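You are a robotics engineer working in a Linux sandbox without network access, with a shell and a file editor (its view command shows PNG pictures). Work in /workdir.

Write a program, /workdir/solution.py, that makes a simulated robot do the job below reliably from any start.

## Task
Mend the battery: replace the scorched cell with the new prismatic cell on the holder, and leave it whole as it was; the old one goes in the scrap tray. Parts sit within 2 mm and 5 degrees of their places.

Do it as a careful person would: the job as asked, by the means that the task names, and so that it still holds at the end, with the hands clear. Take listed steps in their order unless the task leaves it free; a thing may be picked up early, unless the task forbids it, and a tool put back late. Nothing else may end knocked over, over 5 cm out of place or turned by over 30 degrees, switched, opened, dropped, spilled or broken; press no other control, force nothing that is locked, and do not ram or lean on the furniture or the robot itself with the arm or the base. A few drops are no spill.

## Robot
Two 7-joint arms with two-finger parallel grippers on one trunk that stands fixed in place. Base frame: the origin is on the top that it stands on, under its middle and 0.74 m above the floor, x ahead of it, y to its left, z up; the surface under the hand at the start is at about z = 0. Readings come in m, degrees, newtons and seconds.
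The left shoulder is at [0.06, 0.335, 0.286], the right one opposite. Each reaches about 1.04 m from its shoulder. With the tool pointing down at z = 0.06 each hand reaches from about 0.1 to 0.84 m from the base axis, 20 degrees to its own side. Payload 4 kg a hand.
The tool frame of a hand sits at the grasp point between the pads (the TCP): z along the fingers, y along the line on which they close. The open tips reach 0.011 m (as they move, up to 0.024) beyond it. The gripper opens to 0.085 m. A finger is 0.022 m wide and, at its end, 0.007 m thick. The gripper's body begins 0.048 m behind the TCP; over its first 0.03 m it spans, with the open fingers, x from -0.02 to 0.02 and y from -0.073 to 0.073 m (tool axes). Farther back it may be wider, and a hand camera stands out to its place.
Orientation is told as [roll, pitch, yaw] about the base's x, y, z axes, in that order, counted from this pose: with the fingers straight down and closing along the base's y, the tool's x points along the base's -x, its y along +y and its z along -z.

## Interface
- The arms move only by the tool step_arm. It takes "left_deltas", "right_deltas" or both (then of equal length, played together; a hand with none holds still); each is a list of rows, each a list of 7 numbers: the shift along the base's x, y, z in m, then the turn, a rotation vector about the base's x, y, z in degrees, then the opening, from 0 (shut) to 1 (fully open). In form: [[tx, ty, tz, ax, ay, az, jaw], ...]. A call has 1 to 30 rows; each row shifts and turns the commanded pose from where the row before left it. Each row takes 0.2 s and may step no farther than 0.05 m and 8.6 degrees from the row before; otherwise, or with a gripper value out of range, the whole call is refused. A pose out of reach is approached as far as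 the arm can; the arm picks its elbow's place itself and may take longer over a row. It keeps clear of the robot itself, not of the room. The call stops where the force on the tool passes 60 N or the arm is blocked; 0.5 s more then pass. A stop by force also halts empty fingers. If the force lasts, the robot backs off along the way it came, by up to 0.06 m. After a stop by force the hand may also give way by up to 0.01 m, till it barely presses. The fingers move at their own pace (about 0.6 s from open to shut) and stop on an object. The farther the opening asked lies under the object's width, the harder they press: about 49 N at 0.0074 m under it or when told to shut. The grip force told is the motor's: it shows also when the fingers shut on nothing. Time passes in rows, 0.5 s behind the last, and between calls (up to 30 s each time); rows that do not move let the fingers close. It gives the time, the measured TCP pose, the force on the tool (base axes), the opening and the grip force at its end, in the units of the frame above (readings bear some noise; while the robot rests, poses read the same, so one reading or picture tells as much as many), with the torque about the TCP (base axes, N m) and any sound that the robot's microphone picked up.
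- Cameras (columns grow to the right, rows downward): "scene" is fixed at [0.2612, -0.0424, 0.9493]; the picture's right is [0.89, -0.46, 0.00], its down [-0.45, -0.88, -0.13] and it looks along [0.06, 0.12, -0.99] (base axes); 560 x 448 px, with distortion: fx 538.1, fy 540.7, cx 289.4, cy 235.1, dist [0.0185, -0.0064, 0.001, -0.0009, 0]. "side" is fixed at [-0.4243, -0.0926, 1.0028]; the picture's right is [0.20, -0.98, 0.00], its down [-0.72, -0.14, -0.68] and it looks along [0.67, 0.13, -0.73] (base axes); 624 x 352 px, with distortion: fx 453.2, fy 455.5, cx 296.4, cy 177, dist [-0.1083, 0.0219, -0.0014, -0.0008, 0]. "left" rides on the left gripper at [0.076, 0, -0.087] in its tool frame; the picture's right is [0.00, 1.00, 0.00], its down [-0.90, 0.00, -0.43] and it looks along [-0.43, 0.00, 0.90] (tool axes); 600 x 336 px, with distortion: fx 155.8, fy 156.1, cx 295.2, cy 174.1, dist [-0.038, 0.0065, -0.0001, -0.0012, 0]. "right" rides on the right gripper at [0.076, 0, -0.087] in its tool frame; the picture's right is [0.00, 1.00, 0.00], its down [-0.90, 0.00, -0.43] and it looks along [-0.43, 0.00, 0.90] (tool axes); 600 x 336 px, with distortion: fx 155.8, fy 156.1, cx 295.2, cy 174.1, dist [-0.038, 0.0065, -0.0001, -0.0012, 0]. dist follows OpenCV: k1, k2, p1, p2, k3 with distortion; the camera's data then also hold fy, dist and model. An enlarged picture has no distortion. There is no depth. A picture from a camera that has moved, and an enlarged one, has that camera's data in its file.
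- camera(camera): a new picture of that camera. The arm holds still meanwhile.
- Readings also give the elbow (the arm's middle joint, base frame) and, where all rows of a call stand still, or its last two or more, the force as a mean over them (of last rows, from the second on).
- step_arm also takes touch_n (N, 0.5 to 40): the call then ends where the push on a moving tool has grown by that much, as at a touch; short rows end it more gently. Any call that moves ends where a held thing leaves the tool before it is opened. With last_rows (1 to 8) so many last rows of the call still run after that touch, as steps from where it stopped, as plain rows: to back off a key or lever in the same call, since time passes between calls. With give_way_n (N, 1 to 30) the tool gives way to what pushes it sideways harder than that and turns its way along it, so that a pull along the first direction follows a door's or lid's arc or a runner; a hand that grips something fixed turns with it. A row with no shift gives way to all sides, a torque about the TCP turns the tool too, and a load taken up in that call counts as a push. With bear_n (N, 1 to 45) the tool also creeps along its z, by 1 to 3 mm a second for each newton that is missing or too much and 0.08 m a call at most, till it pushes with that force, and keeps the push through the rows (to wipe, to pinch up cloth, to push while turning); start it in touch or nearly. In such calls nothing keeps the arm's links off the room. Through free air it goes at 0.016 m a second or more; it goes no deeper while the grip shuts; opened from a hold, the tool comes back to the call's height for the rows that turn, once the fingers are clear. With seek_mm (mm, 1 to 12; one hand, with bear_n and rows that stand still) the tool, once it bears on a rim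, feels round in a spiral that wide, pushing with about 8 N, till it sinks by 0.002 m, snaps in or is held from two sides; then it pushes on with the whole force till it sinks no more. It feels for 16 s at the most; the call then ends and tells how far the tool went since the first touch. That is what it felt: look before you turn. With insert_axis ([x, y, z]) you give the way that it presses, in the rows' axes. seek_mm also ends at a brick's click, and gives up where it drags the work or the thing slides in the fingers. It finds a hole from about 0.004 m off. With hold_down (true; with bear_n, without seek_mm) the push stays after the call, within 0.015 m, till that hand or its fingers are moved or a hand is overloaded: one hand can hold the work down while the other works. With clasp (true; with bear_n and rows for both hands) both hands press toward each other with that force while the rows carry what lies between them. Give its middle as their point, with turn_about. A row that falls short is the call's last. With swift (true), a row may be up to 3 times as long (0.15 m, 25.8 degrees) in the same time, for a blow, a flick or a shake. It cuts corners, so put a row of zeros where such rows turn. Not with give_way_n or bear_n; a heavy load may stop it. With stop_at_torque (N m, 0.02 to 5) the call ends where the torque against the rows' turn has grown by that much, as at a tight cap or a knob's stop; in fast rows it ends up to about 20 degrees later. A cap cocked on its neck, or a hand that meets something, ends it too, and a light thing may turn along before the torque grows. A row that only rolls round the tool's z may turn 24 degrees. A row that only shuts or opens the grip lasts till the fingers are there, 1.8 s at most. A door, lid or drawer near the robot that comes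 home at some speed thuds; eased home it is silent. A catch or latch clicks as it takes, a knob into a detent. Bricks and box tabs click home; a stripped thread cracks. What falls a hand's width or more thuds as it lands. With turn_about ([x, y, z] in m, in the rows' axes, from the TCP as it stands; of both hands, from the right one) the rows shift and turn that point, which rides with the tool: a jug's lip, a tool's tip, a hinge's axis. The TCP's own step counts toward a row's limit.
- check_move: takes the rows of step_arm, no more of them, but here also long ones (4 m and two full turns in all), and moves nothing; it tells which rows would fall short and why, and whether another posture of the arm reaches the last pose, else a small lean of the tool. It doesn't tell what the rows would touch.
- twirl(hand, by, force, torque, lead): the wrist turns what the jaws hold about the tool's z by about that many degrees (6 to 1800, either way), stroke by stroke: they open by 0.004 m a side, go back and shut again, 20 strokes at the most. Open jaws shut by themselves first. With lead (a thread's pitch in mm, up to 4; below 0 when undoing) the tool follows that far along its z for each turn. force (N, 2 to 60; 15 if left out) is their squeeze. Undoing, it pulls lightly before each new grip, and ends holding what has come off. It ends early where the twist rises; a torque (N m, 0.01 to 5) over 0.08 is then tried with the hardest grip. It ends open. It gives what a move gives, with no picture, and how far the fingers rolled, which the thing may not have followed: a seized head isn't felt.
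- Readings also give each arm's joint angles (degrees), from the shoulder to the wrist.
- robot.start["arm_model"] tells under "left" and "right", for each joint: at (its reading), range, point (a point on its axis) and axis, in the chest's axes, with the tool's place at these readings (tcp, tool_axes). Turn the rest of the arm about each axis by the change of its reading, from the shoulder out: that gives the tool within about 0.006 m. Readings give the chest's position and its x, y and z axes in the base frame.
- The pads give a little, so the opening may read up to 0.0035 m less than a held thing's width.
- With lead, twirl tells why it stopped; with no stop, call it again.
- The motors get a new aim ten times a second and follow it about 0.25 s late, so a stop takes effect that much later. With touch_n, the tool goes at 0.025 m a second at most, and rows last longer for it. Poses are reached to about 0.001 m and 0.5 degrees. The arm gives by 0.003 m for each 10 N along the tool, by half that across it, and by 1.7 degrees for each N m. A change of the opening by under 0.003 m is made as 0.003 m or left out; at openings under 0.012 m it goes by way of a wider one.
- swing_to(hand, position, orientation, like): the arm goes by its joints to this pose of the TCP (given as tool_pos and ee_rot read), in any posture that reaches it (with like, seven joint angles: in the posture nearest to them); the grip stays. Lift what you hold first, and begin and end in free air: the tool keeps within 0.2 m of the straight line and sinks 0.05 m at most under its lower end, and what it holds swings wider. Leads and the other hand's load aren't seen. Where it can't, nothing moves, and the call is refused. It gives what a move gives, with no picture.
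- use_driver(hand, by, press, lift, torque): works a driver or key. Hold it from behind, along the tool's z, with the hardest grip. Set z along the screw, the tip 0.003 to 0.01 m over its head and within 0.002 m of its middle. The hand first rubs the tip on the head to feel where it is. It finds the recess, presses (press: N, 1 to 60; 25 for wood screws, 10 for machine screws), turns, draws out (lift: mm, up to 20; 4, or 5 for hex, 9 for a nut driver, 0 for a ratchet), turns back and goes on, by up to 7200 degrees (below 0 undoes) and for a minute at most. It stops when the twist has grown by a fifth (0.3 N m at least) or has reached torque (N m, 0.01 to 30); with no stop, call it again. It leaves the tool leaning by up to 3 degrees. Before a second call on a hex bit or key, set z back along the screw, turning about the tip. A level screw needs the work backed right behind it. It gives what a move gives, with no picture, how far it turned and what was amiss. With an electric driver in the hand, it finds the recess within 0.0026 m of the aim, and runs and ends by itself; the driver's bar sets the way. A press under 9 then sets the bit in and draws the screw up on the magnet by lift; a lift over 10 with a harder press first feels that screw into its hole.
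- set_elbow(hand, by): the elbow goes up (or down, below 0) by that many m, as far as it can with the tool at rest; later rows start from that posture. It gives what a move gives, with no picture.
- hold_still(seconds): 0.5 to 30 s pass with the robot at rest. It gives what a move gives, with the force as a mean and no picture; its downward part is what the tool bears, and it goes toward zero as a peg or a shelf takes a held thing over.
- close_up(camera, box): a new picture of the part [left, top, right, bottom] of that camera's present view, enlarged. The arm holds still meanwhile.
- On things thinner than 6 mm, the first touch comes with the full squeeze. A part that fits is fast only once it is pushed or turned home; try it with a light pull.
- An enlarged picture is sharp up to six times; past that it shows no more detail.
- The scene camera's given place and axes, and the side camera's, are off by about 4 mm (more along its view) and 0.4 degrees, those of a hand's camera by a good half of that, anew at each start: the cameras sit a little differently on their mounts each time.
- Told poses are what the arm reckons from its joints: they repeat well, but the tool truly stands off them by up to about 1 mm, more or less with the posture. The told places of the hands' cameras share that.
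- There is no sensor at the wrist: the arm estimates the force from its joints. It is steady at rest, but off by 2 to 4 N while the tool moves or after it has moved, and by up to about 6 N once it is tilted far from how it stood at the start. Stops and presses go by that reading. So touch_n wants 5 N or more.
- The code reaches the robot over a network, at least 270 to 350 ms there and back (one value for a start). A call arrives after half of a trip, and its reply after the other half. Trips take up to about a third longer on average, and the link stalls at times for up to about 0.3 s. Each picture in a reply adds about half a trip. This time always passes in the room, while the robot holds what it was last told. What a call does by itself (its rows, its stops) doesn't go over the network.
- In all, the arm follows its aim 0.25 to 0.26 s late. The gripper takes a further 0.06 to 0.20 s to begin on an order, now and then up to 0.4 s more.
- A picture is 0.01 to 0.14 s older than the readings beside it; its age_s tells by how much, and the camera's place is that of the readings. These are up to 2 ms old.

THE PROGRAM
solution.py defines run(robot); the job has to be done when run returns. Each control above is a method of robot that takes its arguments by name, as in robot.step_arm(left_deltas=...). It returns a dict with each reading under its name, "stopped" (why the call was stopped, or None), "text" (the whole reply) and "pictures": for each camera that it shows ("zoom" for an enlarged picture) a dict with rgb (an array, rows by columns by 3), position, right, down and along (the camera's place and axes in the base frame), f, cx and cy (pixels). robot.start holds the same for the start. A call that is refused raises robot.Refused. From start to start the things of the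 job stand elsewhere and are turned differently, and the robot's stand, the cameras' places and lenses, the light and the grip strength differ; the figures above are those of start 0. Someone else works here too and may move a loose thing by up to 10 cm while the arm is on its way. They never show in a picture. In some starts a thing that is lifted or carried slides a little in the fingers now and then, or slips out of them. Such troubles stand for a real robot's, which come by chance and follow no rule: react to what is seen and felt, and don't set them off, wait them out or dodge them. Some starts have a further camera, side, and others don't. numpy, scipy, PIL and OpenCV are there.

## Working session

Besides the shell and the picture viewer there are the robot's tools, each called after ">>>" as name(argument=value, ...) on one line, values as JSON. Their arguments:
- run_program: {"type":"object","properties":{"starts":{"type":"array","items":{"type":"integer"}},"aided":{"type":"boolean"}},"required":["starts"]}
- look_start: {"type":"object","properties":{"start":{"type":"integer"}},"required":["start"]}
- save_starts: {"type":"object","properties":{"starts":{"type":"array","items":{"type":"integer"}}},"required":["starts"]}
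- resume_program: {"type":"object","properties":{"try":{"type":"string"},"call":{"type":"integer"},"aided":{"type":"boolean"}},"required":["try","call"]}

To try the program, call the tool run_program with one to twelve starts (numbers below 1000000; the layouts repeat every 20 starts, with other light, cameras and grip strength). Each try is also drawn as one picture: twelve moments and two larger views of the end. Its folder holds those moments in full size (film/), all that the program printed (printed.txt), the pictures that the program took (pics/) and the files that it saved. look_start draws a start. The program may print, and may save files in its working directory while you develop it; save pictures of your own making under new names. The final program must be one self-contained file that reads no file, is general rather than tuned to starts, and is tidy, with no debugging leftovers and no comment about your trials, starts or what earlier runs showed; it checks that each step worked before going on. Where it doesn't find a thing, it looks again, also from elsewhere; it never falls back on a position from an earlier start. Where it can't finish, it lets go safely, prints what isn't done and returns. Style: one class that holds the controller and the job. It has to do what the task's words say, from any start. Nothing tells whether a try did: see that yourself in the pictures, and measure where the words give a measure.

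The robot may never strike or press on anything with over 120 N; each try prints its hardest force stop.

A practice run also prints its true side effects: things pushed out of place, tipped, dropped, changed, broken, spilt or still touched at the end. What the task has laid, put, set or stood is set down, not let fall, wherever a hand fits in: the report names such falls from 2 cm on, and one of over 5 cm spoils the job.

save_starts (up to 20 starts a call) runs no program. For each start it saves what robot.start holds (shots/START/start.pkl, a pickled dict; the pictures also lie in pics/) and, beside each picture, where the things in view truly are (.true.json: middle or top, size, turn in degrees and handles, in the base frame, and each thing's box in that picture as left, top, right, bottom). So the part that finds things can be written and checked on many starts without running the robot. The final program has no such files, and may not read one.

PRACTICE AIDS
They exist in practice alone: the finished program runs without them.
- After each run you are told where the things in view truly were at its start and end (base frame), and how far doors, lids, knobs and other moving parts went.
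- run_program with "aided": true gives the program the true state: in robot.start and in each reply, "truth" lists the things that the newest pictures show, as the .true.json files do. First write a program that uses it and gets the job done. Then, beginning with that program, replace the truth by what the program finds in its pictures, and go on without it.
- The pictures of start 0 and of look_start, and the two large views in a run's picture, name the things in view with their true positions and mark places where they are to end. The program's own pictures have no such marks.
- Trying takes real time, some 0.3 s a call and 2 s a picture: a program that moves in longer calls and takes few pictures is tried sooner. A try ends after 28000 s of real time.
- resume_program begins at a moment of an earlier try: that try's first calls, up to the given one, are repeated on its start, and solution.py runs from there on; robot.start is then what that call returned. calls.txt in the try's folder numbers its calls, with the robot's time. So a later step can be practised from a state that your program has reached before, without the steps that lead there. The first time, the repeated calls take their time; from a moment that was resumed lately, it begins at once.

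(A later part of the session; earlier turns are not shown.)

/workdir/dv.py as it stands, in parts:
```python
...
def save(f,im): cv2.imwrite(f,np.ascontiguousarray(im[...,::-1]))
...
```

View /tmp/chk.png

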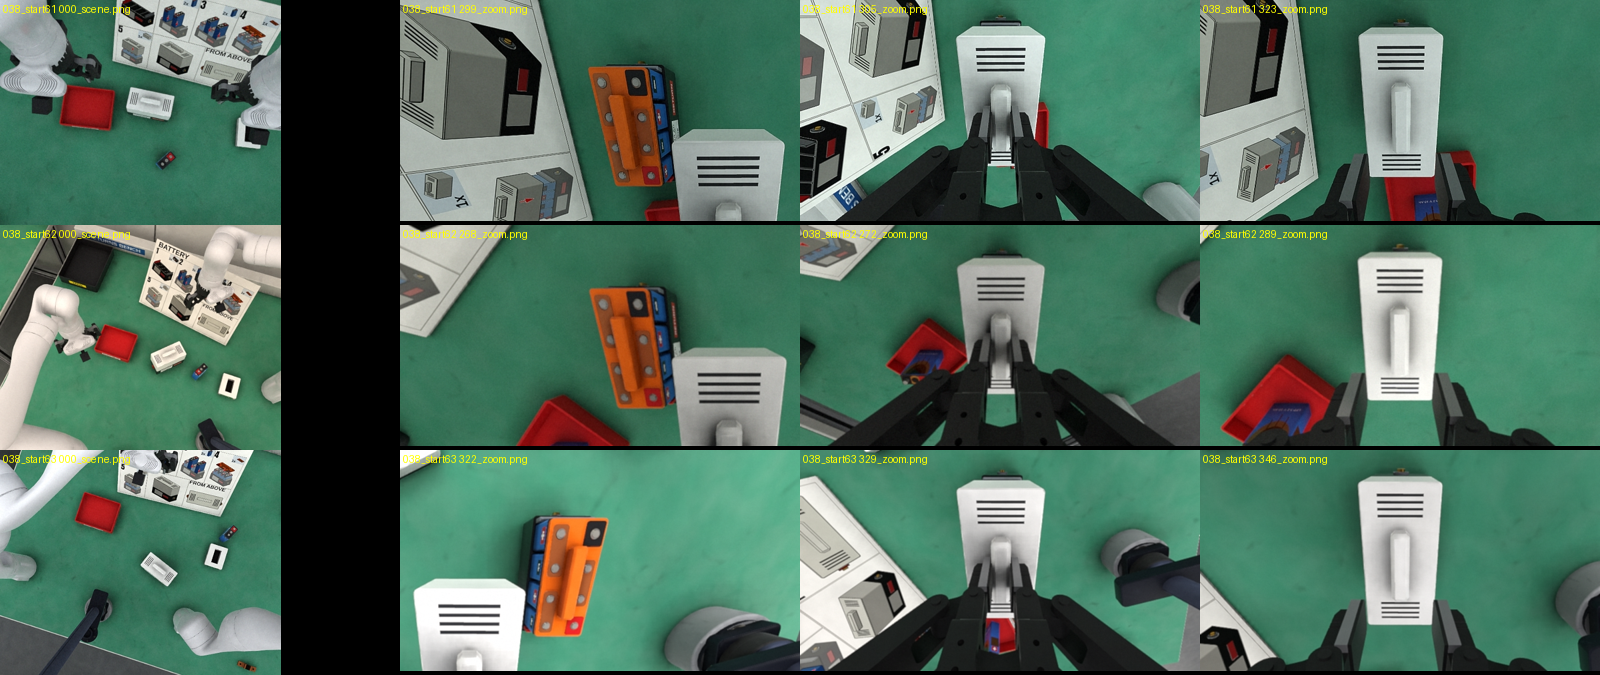

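View /tmp/z66.png

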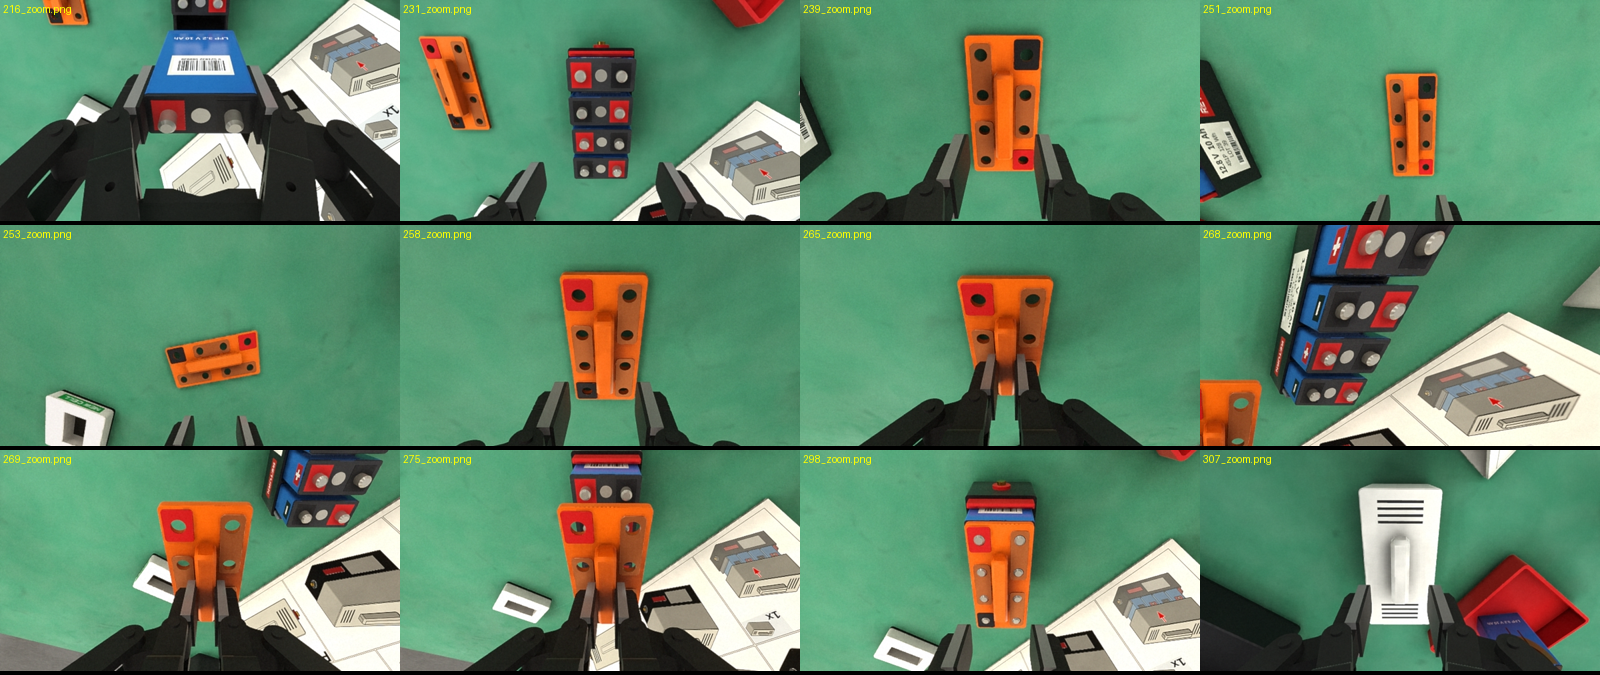

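>>> run_program(starts=[67,68,69,70,71,72])

```text
start 67: the program ran to its end; ended at 540 s after 296 calls; force stops 0; side effects: none; picture: runs/039_start67/film.png
truly, at the start (base frame, m): battery case middle [0.395, -0.094, 0.031], turned -3.0 degrees; prismatic cell middle [0.696, 0.105, 0.044], turned -17.0 degrees; battery case lid middle [0.395, -0.094, 0.087], turned -3.0 degrees; scrap tray top [0.382, 0.09, 0.004], turned 168.0 degrees; scrap tray middle [0.382, 0.09, 0.015], turned 168.0 degrees; leaflet middle [0.49, 0.312, 0.133], turned -9.0 degrees; holder middle [0.62, 0.03, 0.011], turned 0.0 degrees
truly, at the end (base frame, m): battery case middle [0.397, -0.092, 0.031], turned -3.0 degrees; prismatic cell middle [0.412, -0.092, 0.048], turned -3.0 degrees; battery case lid middle [0.397, -0.092, 0.087], turned -3.0 degrees; scorched cell middle [0.385, 0.093, 0.048], turned 168.0 degrees; scrap tray top [0.382, 0.09, 0.004], turned 168.0 degrees; leaflet middle [0.49, 0.312, 0.133], turned -9.0 degrees; scrap tray middle [0.382, 0.09, 0.015], turned 168.0 degrees
The battery is mended.

start 68: the program ran to its end; ended at 910 s after 417 calls; force stops 0; side effects: none; picture: runs/039_start68/film.png
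truly, at the start (base frame, m): battery case middle [0.328, -0.199, 0.031], turned -101.0 degrees; prismatic cell middle [0.141, -0.175, 0.044], turned -45.0 degrees; battery case lid middle [0.328, -0.199, 0.087], turned -101.0 degrees; scrap tray top [0.3, 0.12, 0.004], turned -90.0 degrees; seal bin middle [0.61, -0.68, 0.025], turned -90.0 degrees; leaflet middle [0.505, -0.279, 0.133], turned -88.0 degrees; holder middle [0.28, -0.37, 0.011], turned -90.0 degrees; scrap tray middle [0.3, 0.12, 0.015], turned -90.0 degrees
truly, at the end (base frame, m): battery case middle [0.33, -0.199, 0.031], turned -101.0 degrees; prismatic cell middle [0.339, -0.158, 0.048], turned -101.0 degrees; prismatic cell middle [0.333, -0.186, 0.048], turned 79.0 degrees; prismatic cell middle [0.327, -0.213, 0.048], turned -101.0 degrees; prismatic cell middle [0.322, -0.241, 0.048], turned 79.0 degrees; contact bridge middle [0.33, -0.199, 0.095], turned -102.0 degrees; battery case lid middle [0.33, -0.199, 0.087], turned -101.0 degrees; scorched cell middle [0.299, 0.122, 0.048], turned -45.0 degrees; scrap tray top [0.3, 0.12, 0.004], turned -90.0 degrees; scrap tray middle [0.3, 0.12, 0.015], turned -90.0 degrees; leaflet middle [0.505, -0.279, 0.133], turned -88.0 degrees; tag bin middle [0.61, 0.38, 0.025], turned -90.0 degrees
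Setback: the old cell slipped out of the left hand
Setback: cannot find the old cell
The battery is mended.

start 69: the program ran to its end; ended at 664 s after 331 calls; force stops 0; side effects: none; picture: runs/039_start69/film.png
truly, at the start (base frame, m): battery case middle [0.229, -0.061, 0.031], turned -97.0 degrees; prismatic cell middle [0.232, -0.213, 0.044], turned -37.0 degrees; battery case lid middle [0.229, -0.061, 0.087], turned -97.0 degrees; scrap tray top [0.3, 0.12, 0.004], turned -90.0 degrees; leaflet middle [0.53, -0.248, 0.133], turned -89.0 degrees; holder middle [0.28, -0.37, 0.011], turned -90.0 degrees; scrap tray middle [0.3, 0.12, 0.015], turned -90.0 degrees
truly, at the end (base frame, m): battery case middle [0.228, -0.065, 0.031], turned -119.0 degrees; prismatic cell middle [0.222, -0.077, 0.048], turned -119.0 degrees; battery case lid middle [0.228, -0.065, 0.087], turned -119.0 degrees; scorched cell middle [0.303, 0.12, 0.048], turned -43.0 degrees; scrap tray top [0.3, 0.12, 0.004], turned -90.0 degrees; holder middle [0.28, -0.37, 0.011], turned -90.0 degrees; scrap tray middle [0.3, 0.12, 0.015], turned -90.0 degrees; leaflet middle [0.53, -0.248, 0.133], turned -89.0 degrees; tag bin middle [0.61, 0.38, 0.025], turned -90.0 degrees
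Setback: there was no room to hold the case
The battery is mended.

start 70: the program ran to its end; ended at 519 s after 283 calls; force stops 0; side effects: none; picture: runs/039_start70/film.png
truly, at the start (base frame, m): battery case middle [0.365, -0.1, 0.031], turned 24.0 degrees; prismatic cell middle [0.637, 0.092, 0.044], turned -158.0 degrees; battery case lid middle [0.365, -0.1, 0.087], turned 24.0 degrees; scrap tray top [0.337, 0.088, 0.004], turned -16.0 degrees; leaflet middle [0.404, 0.333, 0.133], turned -14.0 degrees; scrap tray middle [0.337, 0.088, 0.015], turned -16.0 degrees; holder middle [0.588, 0.051, 0.011], turned 1.0 degrees
truly, at the end (base frame, m): battery case middle [0.365, -0.103, 0.031], turned 25.0 degrees; battery case lid middle [0.365, -0.103, 0.087], turned 25.0 degrees; scorched cell middle [0.338, 0.092, 0.048], turned -16.0 degrees; scrap tray top [0.337, 0.088, 0.004], turned -16.0 degrees; leaflet middle [0.404, 0.333, 0.133], turned -14.0 degrees
The battery is mended.

start 71: the program ran to its end; ended at 597 s after 319 calls; force stops 0; side effects: none; picture: runs/039_start71/film.png
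truly, at the start (base frame, m): battery case middle [0.426, -0.108, 0.031], turned 22.0 degrees; prismatic cell middle [0.388, -0.235, 0.044], turned -72.0 degrees; battery case lid middle [0.426, -0.108, 0.087], turned 22.0 degrees; scrap tray top [0.198, 0.085, 0.004], turned -45.0 degrees; leaflet middle [0.572, 0.041, 0.133], turned -38.0 degrees; holder middle [0.53, -0.276, 0.011], turned -45.0 degrees
truly, at the end (base frame, m): battery case middle [0.43, -0.11, 0.031], turned 21.0 degrees; prismatic cell middle [0.39, -0.125, 0.048], turned 21.0 degrees; prismatic cell middle [0.416, -0.115, 0.048], turned -159.0 degrees; prismatic cell middle [0.442, -0.105, 0.048], turned 21.0 degrees; prismatic cell middle [0.469, -0.095, 0.048], turned -159.0 degrees; contact bridge middle [0.43, -0.11, 0.095], turned 21.0 degrees; battery case lid middle [0.43, -0.11, 0.087], turned 21.0 degrees; scorched cell middle [0.201, 0.089, 0.048], turned -3.0 degrees; scrap tray top [0.198, 0.085, 0.004], turned -45.0 degrees; holder middle [0.53, -0.276, 0.011], turned -45.0 degrees
Setback: the bridge is not where it was
The battery is mended.

start 72: the program ran to its end; ended at 485 s after 276 calls; force stops 0; side effects: none; picture: runs/039_start72/film.png
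truly, at the start (base frame, m): battery case middle [0.347, -0.019, 0.031], turned -86.0 degrees; prismatic cell middle [0.246, -0.112, 0.044], turned 140.0 degrees; battery case lid middle [0.347, -0.019, 0.087], turned -86.0 degrees; scrap tray top [0.161, 0.052, 0.004], turned -32.0 degrees; holder middle [0.46, -0.134, 0.011], turned -45.0 degrees; leaflet middle [0.556, 0.081, 0.133], turned -42.0 degrees; scrap tray middle [0.161, 0.052, 0.015], turned -32.0 degrees
truly, at the end (base frame, m): battery case middle [0.348, -0.014, 0.031], turned -85.0 degrees; prismatic cell middle [0.349, -0.028, 0.048], turned -85.0 degrees; battery case lid middle [0.348, -0.014, 0.087], turned -85.0 degrees; scorched cell middle [0.155, 0.053, 0.048], turned 56.0 degrees; scrap tray top [0.161, 0.052, 0.004], turned -32.0 degrees; holder middle [0.46, -0.134, 0.011], turned -45.0 degrees; copper shunt middle [0.371, -0.562, 0.01], turned -48.0 degrees
The battery is mended.
```

```bash
cd /workdir && sed -n 232,250p runs/038_start66/calls.txt
```

```text
232 450.2 s step_arm
233 451.5 s step_arm
234 452.8 s step_arm
235 453.1 s close_up
236 454.8 s step_arm
237 456.0 s step_arm
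238 457.3 s step_arm
239 458.5 s step_arm
240 460.4 s step_arm
241 462.6 s step_arm
242 463.9 s step_arm
243 465.1 s step_arm
244 466.4 s step_arm
245 467.6 s step_arm
246 468.9 s step_arm
247 470.1 s step_arm
248 471.4 s step_arm
249 472.6 s step_arm
250 473.9 s step_arm
```

```bash
cd /workdir && python3 - <<'EOF'
import glob
from PIL import Image,ImageDraw
S=(67,68,69,70,71,72)
out=Image.new('RGB',(1500,225*6))
for r,s in enumerate(S):
    d=f'runs/039_start{s}'; z=sorted(glob.glob(d+'/pics/*_zoom.png'))
    ims=[Image.open(f).convert('RGB') for f in (z[-13],z[-7],z[-1])]+[Image.open(d+'/film.png').convert('RGB').crop((70,600,570,1000))]
    for c,im in enumerate(ims):
        im.thumbnail((400,225)); ImageDraw.Draw(im).text((3,3),str(s),fill=(255,255,0)); out.paste(im,(400*c,225*r))
out.save('/tmp/chk.png')
EOF
```

```text
(no output)
```

View /tmp/chk.png

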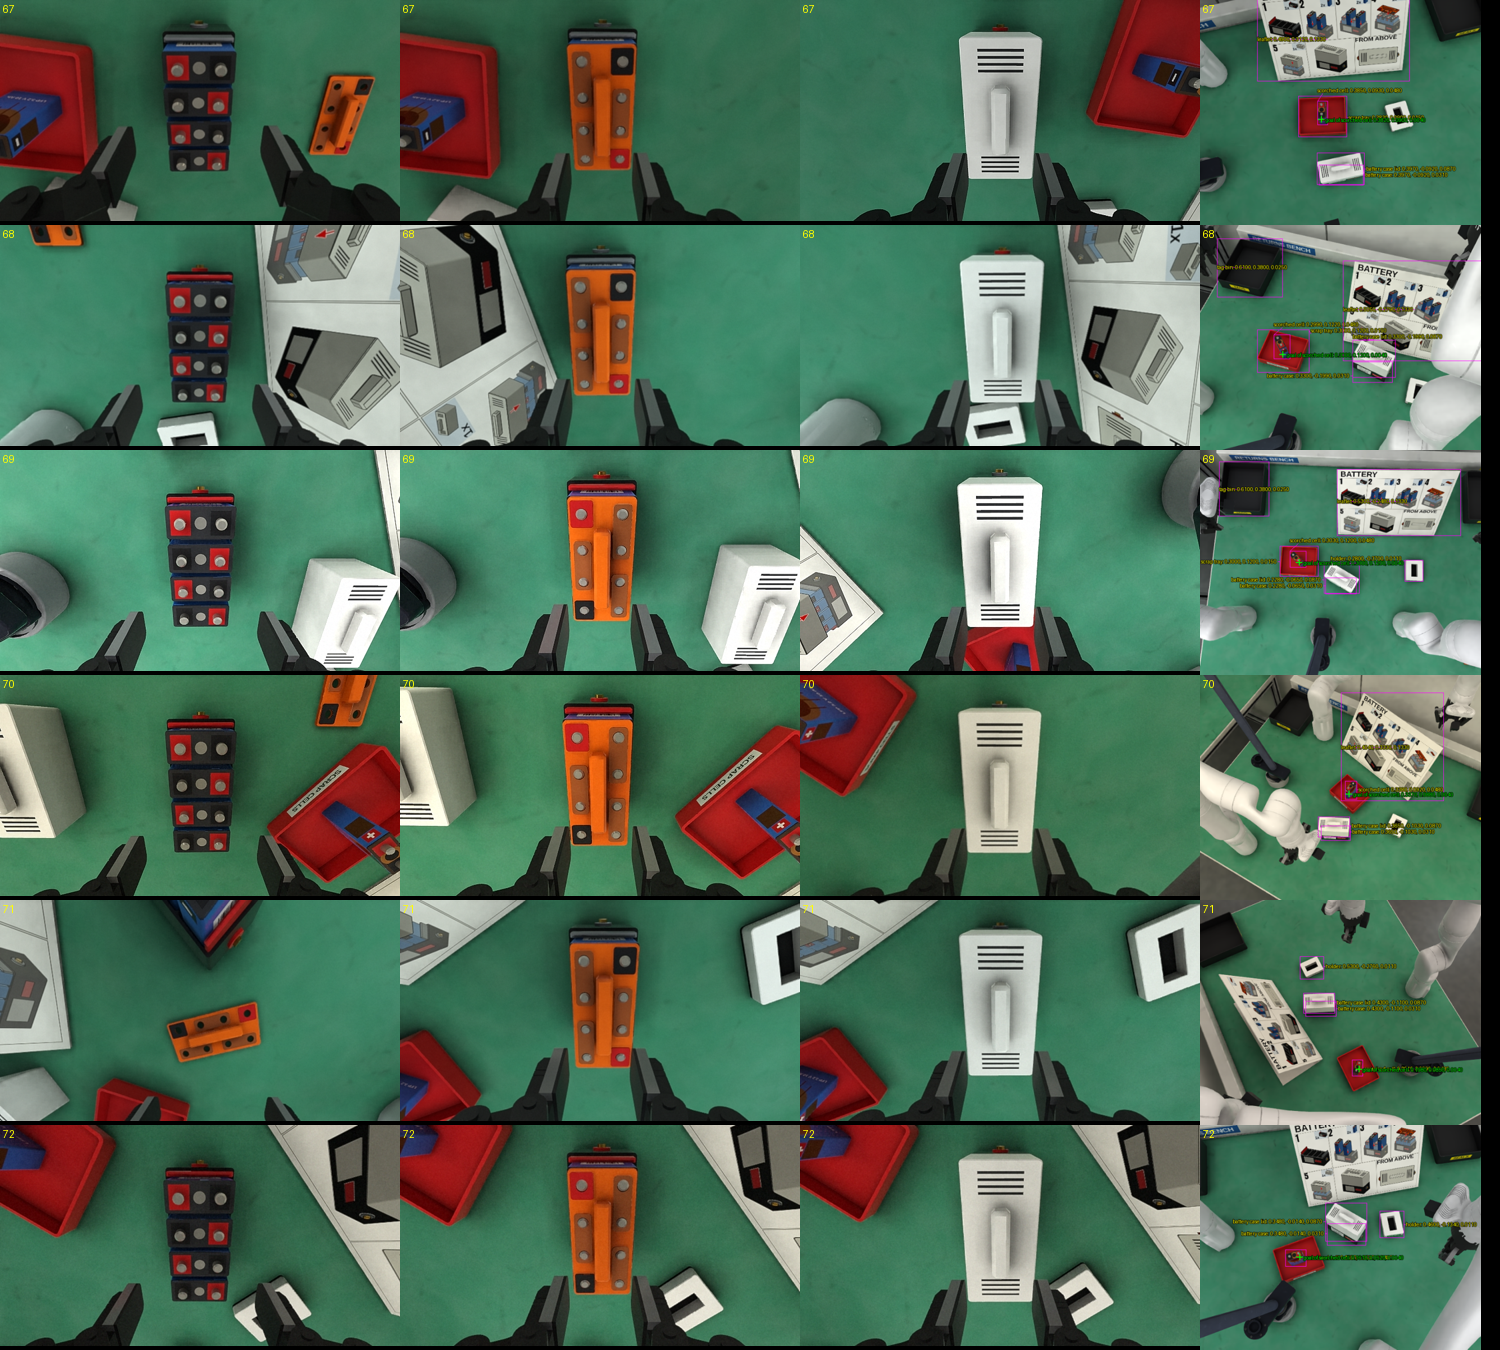

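View /workdir/runs/039_start68/film.png

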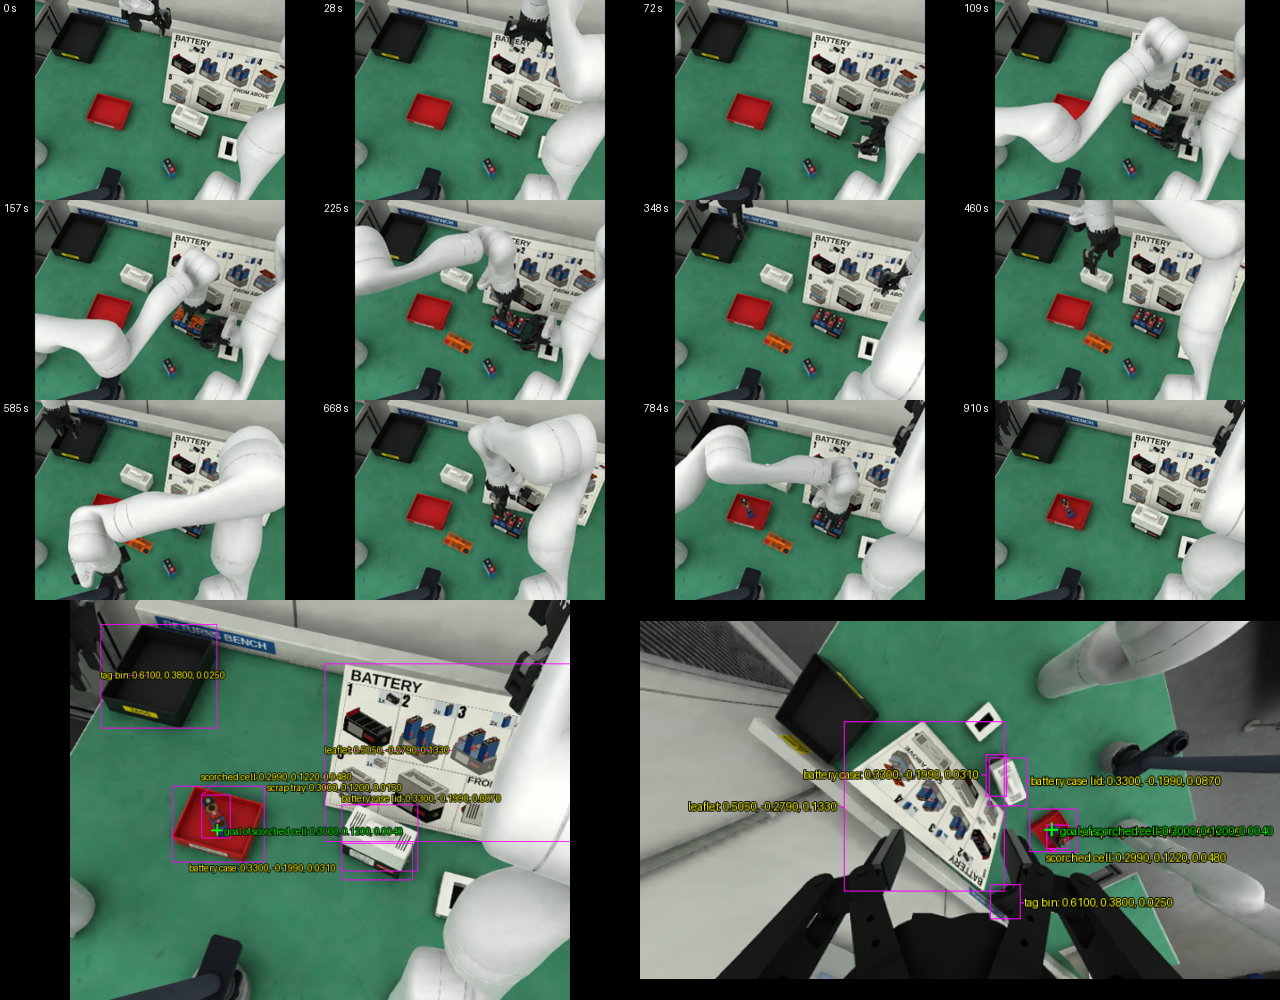

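```bash
cd /workdir && ls runs/039_start68/pics | grep png | tr '\n' ' '; python3 - <<'EOF'
from PIL import Image,ImageDraw
import glob
z=sorted(glob.glob('/workdir/runs/039_start68/pics/*_zoom.png'))
z=[f for f in z if 135<=int(f.split('/')[-1][:3])<=345][:20]
out=Image.new('RGB',(1600,225*5))
for k,f in enumerate(z):
    im=Image.open(f).convert('RGB'); im.thumbnail((400,225)); ImageDraw.Draw(im).text((3,3),f.split('/')[-1],fill=(255,255,0)); out.paste(im,(400*(k%4),225*(k//4)))
out.save('/tmp/z68.png')
EOF
```

```text
000_left.png 000_right.png 000_scene.png 000_side.png 001_scene.png 002_side.png 005_zoom.png 008_zoom.png 009_right.png 012_zoom.png 015_zoom.png 016_left.png 022_right.png 026_right.png 029_right.png 031_left.png 034_left.png 041_left.png 042_scene.png 043_side.png 054_zoom.png 065_zoom.png 082_zoom.png 091_zoom.png 098_zoom.png 108_zoom.png 126_zoom.png 135_zoom.png 140_zoom.png 149_zoom.png 159_zoom.png 174_scene.png 175_right.png 176_left.png 177_side.png 184_zoom.png 185_right.png 186_left.png 188_zoom.png 190_zoom.png 198_zoom.png 204_zoom.png 210_right.png 212_right.png 215_right.png 217_left.png 219_left.png 226_left.png 227_scene.png 228_side.png 234_zoom.png 236_zoom.png 238_zoom.png 250_zoom.png 255_right.png 261_right.png 266_right.png 269_left.png 274_left.png 280_left.png 281_scene.png 282_side.png 289_zoom.png 291_zoom.png 294_zoom.png 296_zoom.png 297_scene.png 298_right.png 299_left.png 300_side.png 306_zoom.png 307_right.png 308_left.png 314_zoom.png 317_zoom.png 320_zoom.png 325_zoom.png 332_zoom.png 335_zoom.png 341_zoom.png 342_zoom.png 351_zoom.png 358_zoom.png 368_zoom.png 369_zoom.png 374_zoom.png 390_zoom.png 394_zoom.png 401_zoom.png 404_zoom.png 405_zoom.png 410_zoom.png 429_zoom.png 436_zoom.png 443_zoom.png 447_zoom.png 448_zoom.png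 453_zoom.png 467_zoom.png 
```

View /tmp/z68.png

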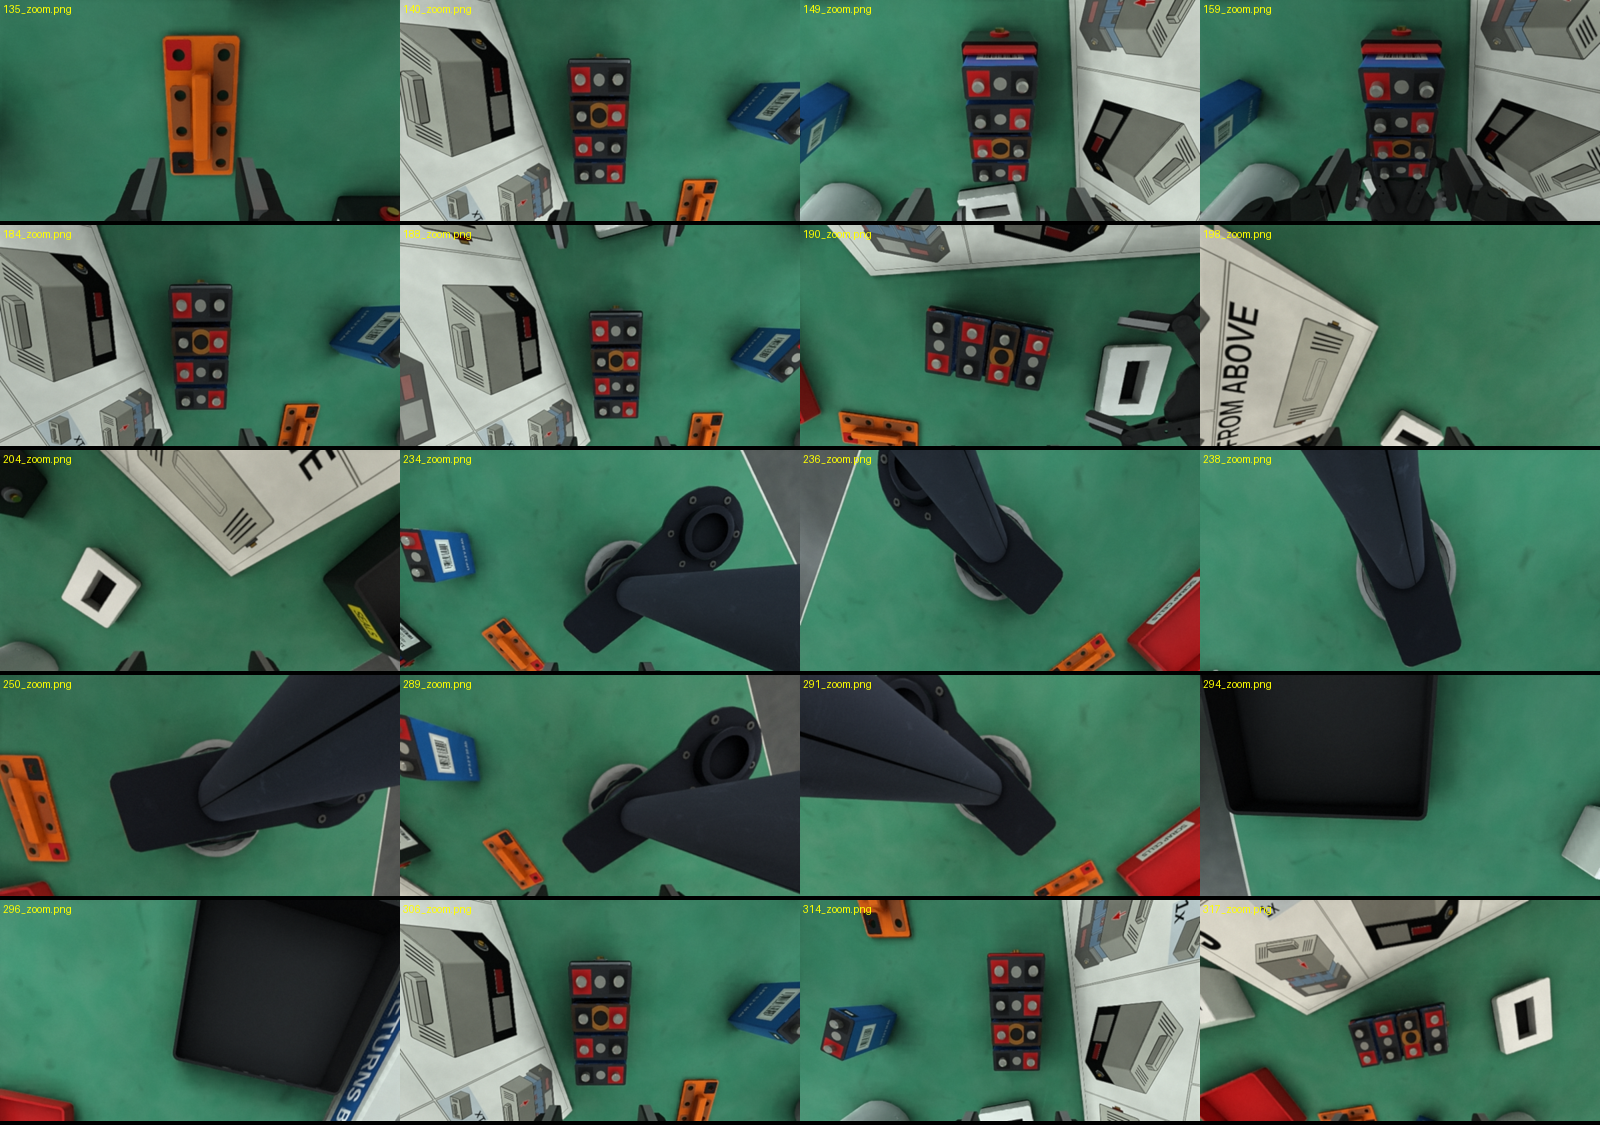

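>>> run_program(starts=[73,74,75,76,77,78,79])

```text
start 73: the program ran to its end; ended at 641 s after 334 calls; force stops 0; side effects: none; picture: runs/040_start73/film.png
truly, at the start (base frame, m): battery case middle [0.26, -0.138, 0.031], turned -128.0 degrees; prismatic cell middle [-0.002, -0.136, 0.044], turned 138.0 degrees; battery case lid middle [0.26, -0.138, 0.087], turned -128.0 degrees; scrap tray top [0.337, 0.067, 0.004], turned -124.0 degrees; leaflet middle [0.528, -0.139, 0.133], turned -144.0 degrees; scrap tray middle [0.337, 0.067, 0.015], turned -124.0 degrees
truly, at the end (base frame, m): battery case middle [0.26, -0.142, 0.031], turned -127.0 degrees; prismatic cell middle [0.285, -0.109, 0.048], turned -127.0 degrees; prismatic cell middle [0.268, -0.131, 0.048], turned 53.0 degrees; prismatic cell middle [0.252, -0.153, 0.048], turned -127.0 degrees; prismatic cell middle [0.234, -0.175, 0.048], turned 53.0 degrees; contact bridge middle [0.26, -0.142, 0.095], turned -127.0 degrees; battery case lid middle [0.26, -0.142, 0.087], turned -127.0 degrees; scorched cell middle [0.339, 0.069, 0.048], turned 56.0 degrees; scrap tray top [0.337, 0.067, 0.004], turned -124.0 degrees; leaflet middle [0.528, -0.139, 0.133], turned -144.0 degrees; scrap tray middle [0.337, 0.067, 0.015], turned -124.0 degrees
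Setback: the bridge slipped out of the left hand
Setback: the lid slipped out of the left hand
The battery is mended.

start 74: the program ran to its end; ended at 585 s after 309 calls; force stops 0; side effects: none; picture: runs/040_start74/film.png
truly, at the start (base frame, m): battery case middle [0.241, 0.092, 0.031], turned 154.0 degrees; prismatic cell middle [0.096, 0.013, 0.044], turned 142.0 degrees; battery case lid middle [0.241, 0.092, 0.087], turned 154.0 degrees; scrap tray top [0.509, 0.156, 0.004], turned -135.0 degrees; leaflet middle [0.585, -0.142, 0.133], turned -136.0 degrees; scrap tray middle [0.509, 0.156, 0.015], turned -135.0 degrees; holder middle [0.148, -0.177, 0.011], turned -135.0 degrees
truly, at the end (base frame, m): battery case middle [0.242, 0.093, 0.031], turned 155.0 degrees; prismatic cell middle [0.229, 0.099, 0.048], turned 155.0 degrees; battery case lid middle [0.242, 0.093, 0.087], turned 155.0 degrees; scorched cell middle [0.507, 0.157, 0.048], turned 89.0 degrees; scrap tray top [0.509, 0.156, 0.004], turned -135.0 degrees; leaflet middle [0.585, -0.142, 0.133], turned -136.0 degrees; holder middle [0.148, -0.177, 0.011], turned -135.0 degrees
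The battery is mended.

start 75: the program ran to its end; ended at 475 s after 279 calls; force stops 0; side effects: none; picture: runs/040_start75/film.png
truly, at the start (base frame, m): battery case middle [0.242, -0.14, 0.031], turned -76.0 degrees; prismatic cell middle [0.141, -0.09, 0.044], turned -102.0 degrees; battery case lid middle [0.242, -0.14, 0.087], turned -76.0 degrees; scrap tray top [0.25, 0.17, 0.004], turned -90.0 degrees; leaflet middle [0.508, -0.111, 0.133], turned -74.0 degrees; seal bin middle [0.56, -0.63, 0.025], turned -90.0 degrees; holder middle [0.23, -0.32, 0.011], turned -90.0 degrees
truly, at the end (base frame, m): battery case middle [0.244, -0.144, 0.031], turned -77.0 degrees; prismatic cell middle [0.246, -0.158, 0.048], turned -77.0 degrees; battery case lid middle [0.244, -0.144, 0.087], turned -77.0 degrees; scorched cell middle [0.252, 0.174, 0.048], turned 90.0 degrees; scrap tray top [0.25, 0.17, 0.004], turned -90.0 degrees; scrap tray middle [0.25, 0.17, 0.015], turned -90.0 degrees; tag bin middle [0.56, 0.43, 0.025], turned -90.0 degrees; holder middle [0.23, -0.32, 0.011], turned -90.0 degrees; seal bin middle [0.56, -0.63, 0.025], turned -90.0 degrees
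The battery is mended.

start 76: the program ran to its end; ended at 620 s after 328 calls; force stops 0; side effects: none; picture: runs/040_start76/film.png
truly, at the start (base frame, m): battery case middle [0.301, 0.081, 0.031], turned -117.0 degrees; prismatic cell middle [0.116, -0.255, 0.044], turned -90.0 degrees; battery case lid middle [0.301, 0.081, 0.087], turned -117.0 degrees; scrap tray top [0.3, 0.27, 0.004], turned -90.0 degrees; leaflet middle [0.526, -0.103, 0.133], turned -80.0 degrees; tag bin middle [0.61, 0.53, 0.025], turned -90.0 degrees; holder middle [0.28, -0.22, 0.011], turned -90.0 degrees; scrap tray middle [0.3, 0.27, 0.015], turned -90.0 degrees
truly, at the end (base frame, m): battery case middle [0.299, 0.079, 0.031], turned -115.0 degrees; prismatic cell middle [0.293, 0.067, 0.048], turned -114.0 degrees; battery case lid middle [0.299, 0.079, 0.087], turned -114.0 degrees; scorched cell middle [0.301, 0.274, 0.048], turned -90.0 degrees; scrap tray top [0.3, 0.27, 0.004], turned -90.0 degrees; holder middle [0.28, -0.22, 0.011], turned -90.0 degrees; leaflet middle [0.526, -0.103, 0.133], turned -80.0 degrees; scrap tray middle [0.3, 0.27, 0.015], turned -90.0 degrees
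Setback: the lid does not go home
The battery is mended.

start 77: the program ran to its end; ended at 632 s after 346 calls; force stops 0; side effects: none; picture: runs/040_start77/film.png
truly, at the start (base frame, m): battery case middle [0.231, -0.146, 0.031], turned -136.0 degrees; prismatic cell middle [0.38, -0.299, 0.044], turned 13.0 degrees; battery case lid middle [0.231, -0.146, 0.087], turned -136.0 degrees; scrap tray top [0.3, 0.12, 0.004], turned -90.0 degrees; leaflet middle [0.539, -0.041, 0.133], turned -90.0 degrees; seal bin middle [0.61, -0.68, 0.025], turned -90.0 degrees; holder middle [0.28, -0.37, 0.011], turned -90.0 degrees; scrap tray middle [0.3, 0.12, 0.015], turned -90.0 degrees
truly, at the end (base frame, m): battery case middle [0.232, -0.148, 0.031], turned -135.0 degrees; prismatic cell middle [0.261, -0.118, 0.048], turned -135.0 degrees; prismatic cell middle [0.241, -0.138, 0.048], turned 45.0 degrees; prismatic cell middle [0.222, -0.157, 0.048], turned -135.0 degrees; prismatic cell middle [0.202, -0.177, 0.048], turned 45.0 degrees; contact bridge middle [0.232, -0.148, 0.095], turned -135.0 degrees; battery case lid middle [0.232, -0.148, 0.087], turned -135.0 degrees; scorched cell middle [0.302, 0.121, 0.048], turned -45.0 degrees; scrap tray top [0.3, 0.12, 0.004], turned -90.0 degrees; holder middle [0.28, -0.37, 0.011], turned -90.0 degrees; scrap tray middle [0.3, 0.12, 0.015], turned -90.0 degrees; tag bin middle [0.61, 0.38, 0.025], turned -90.0 degrees
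Setback: the lid is not where it was
The battery is mended.

start 78: the program ran to its end; ended at 797 s after 412 calls; force stops 0; side effects: none; picture: runs/040_start78/film.png
truly, at the start (base frame, m): battery case middle [0.255, -0.185, 0.031], turned -16.0 degrees; prismatic cell middle [0.059, -0.174, 0.044], turned 97.0 degrees; battery case lid middle [0.255, -0.185, 0.087], turned -16.0 degrees; scrap tray top [0.25, 0.12, 0.004], turned -90.0 degrees; leaflet middle [0.508, -0.065, 0.133], turned -104.0 degrees; holder middle [0.23, -0.37, 0.011], turned -90.0 degrees; seal bin middle [0.56, -0.68, 0.025], turned -90.0 degrees; scrap tray middle [0.25, 0.12, 0.015], turned -90.0 degrees
truly, at the end (base frame, m): battery case middle [0.256, -0.187, 0.031], turned -15.0 degrees; prismatic cell middle [0.215, -0.177, 0.048], turned -15.0 degrees; prismatic cell middle [0.242, -0.184, 0.048], turned 165.0 degrees; prismatic cell middle [0.27, -0.191, 0.048], turned -15.0 degrees; prismatic cell middle [0.297, -0.198, 0.048], turned 165.0 degrees; contact bridge middle [0.256, -0.187, 0.095], turned -15.0 degrees; battery case lid middle [0.256, -0.187, 0.087], turned -15.0 degrees; scorched cell middle [0.25, 0.121, 0.048], turned 90.0 degrees; scrap tray top [0.25, 0.12, 0.004], turned -90.0 degrees; holder middle [0.23, -0.37, 0.011], turned -90.0 degrees; tag bin middle [0.56, 0.38, 0.025], turned -90.0 degrees; scrap tray middle [0.25, 0.12, 0.015], turned -90.0 degrees; seal bin middle [0.56, -0.68, 0.025], turned -90.0 degrees
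Setback: the new cell slipped out of the left hand
Setback: the new cell is not where it was
Setback: the lid does not go home
The battery is mended.

start 79: the program ran to its end; ended at 486 s after 267 calls; force stops 0; side effects: none; picture: runs/040_start79/film.png
truly, at the start (base frame, m): battery case middle [0.25, 0.073, 0.031], turned -127.0 degrees; prismatic cell middle [0.223, -0.083, 0.044], turned -92.0 degrees; battery case lid middle [0.25, 0.073, 0.087], turned -127.0 degrees; scrap tray top [0.391, -0.002, 0.004], turned 21.0 degrees; scrap tray middle [0.391, -0.002, 0.015], turned 21.0 degrees; leaflet middle [0.55, -0.2, 0.133], turned -120.0 degrees; holder middle [0.148, -0.177, 0.011], turned -135.0 degrees
truly, at the end (base frame, m): battery case middle [0.249, 0.072, 0.031], turned -126.0 degrees; prismatic cell middle [0.241, 0.06, 0.048], turned -126.0 degrees; battery case lid middle [0.249, 0.072, 0.087], turned -126.0 degrees; scorched cell middle [0.395, -0.003, 0.048], turned 67.0 degrees; scrap tray top [0.392, -0.002, 0.004], turned 21.0 degrees
The battery is mended.
```

```bash
cd /workdir && python3 - <<'EOF'
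import glob
from PIL import Image,ImageDraw
S=(73,74,75,76,77,78,79)
out=Image.new('RGB',(1500,225*7))
for r,s in enumerate(S):
    d=f'runs/040_start{s}'; z=sorted(glob.glob(d+'/pics/*_zoom.png'))
    ims=[Image.open(f).convert('RGB') for f in (z[-13],z[-4],z[-1])]+[Image.open(d+'/film.png').convert('RGB').crop((70,600,570,1000))]
    for c,im in enumerate(ims):
        im.thumbnail((400,225)); ImageDraw.Draw(im).text((3,3),str(s),fill=(255,255,0)); out.paste(im,(400*c,225*r))
out.save('/tmp/chk.png')
out=Image.new('RGB',(1800,336*4+10))
for r,s in enumerate((76,78)):
    d=f'runs/040_start{s}'; z=sorted(glob.glob(d+'/pics/*_zoom.png'))[-7:-1]
    for k,f in enumerate(z):
        im=Image.open(f).convert('RGB'); im.thumbnail((600,336)); ImageDraw.Draw(im).text((3,3),f[5:],fill=(255,255,0)); out.paste(im,(600*(k%3),336*(2*r+k//3)))
out.save('/tmp/lid.png')
EOF
tail -48 runs/040_start76/calls.txt | tr '\n' ';'; echo; tail -48 runs/040_start78/calls.txt | tr '\n' ';'; grep -l "does not go home" runs/*/printed.txt runs/*/log.txt
```

```text
281 539.8 s step_arm;282 542.0 s step_arm;283 543.3 s step_arm;284 544.5 s step_arm;285 545.8 s step_arm;286 547.5 s step_arm;287 547.8 s close_up;288 550.5 s step_arm;289 556.0 s step_arm;290 560.8 s step_arm;291 561.1 s close_up;292 561.8 s close_up;293 563.4 s step_arm;294 565.7 s step_arm;295 566.9 s step_arm;296 568.2 s step_arm;297 568.5 s close_up;298 570.2 s step_arm;299 571.4 s step_arm;300 572.7 s step_arm;301 573.9 s step_arm;302 577.2 s step_arm;303 578.8 s step_arm;304 581.4 s step_arm;305 583.8 s step_arm;306 584.1 s close_up;307 584.8 s close_up;308 586.4 s step_arm;309 588.6 s step_arm;310 589.9 s step_arm;311 591.2 s step_arm;312 591.5 s close_up;313 593.1 s step_arm;314 594.4 s step_arm;315 595.8 s step_arm;316 597.1 s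 step_arm;317 600.1 s step_arm;318 602.4 s step_arm;319 603.7 s step_arm;320 605.0 s step_arm;321 606.2 s step_arm;322 607.5 s step_arm;323 608.8 s step_arm;324 610.5 s step_arm;325 612.1 s step_arm;326 614.2 s step_arm;327 614.5 s close_up;328 619.7 s step_arm;
365 718.4 s step_arm;366 720.2 s step_arm;367 720.6 s close_up;368 722.0 s step_arm;369 724.2 s step_arm;370 725.5 s step_arm;371 727.1 s step_arm;372 727.4 s close_up;373 729.9 s step_arm;374 735.1 s step_arm;375 739.5 s step_arm;376 739.9 s close_up;377 740.4 s close_up;378 742.0 s step_arm;379 744.2 s step_arm;380 745.4 s step_arm;381 746.6 s step_arm;382 747.0 s close_up;383 748.5 s step_arm;384 749.8 s step_arm;385 751.0 s step_arm;386 754.2 s step_arm;387 755.8 s step_arm;388 758.5 s step_arm;389 760.8 s step_arm;390 761.1 s close_up;391 761.7 s close_up;392 763.3 s step_arm;393 765.5 s step_arm;394 766.7 s step_arm;395 767.9 s step_arm;396 768.2 s close_up;397 769.7 s step_arm;398 770.9 s step_arm;399 772.1 s step_arm;400 773.4 s step_arm;401 776.6 s step_arm;402 778.9 s step_arm;403 780.1 s step_arm;404 781.3 s step_arm;405 782.6 s step_arm;406 783.8 s step_arm;407 785.0 s step_arm;408 786.6 s step_arm;409 789.0 s step_arm;410 791.0 s step_arm;411 791.3 s close_up;412 797.2 s step_arm;runs/040_start76/printed.txt
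runs/040_start78/printed.txt
runs/022_start20/log.txt
runs/028_start36/log.txt
runs/034_start55/log.txt
```

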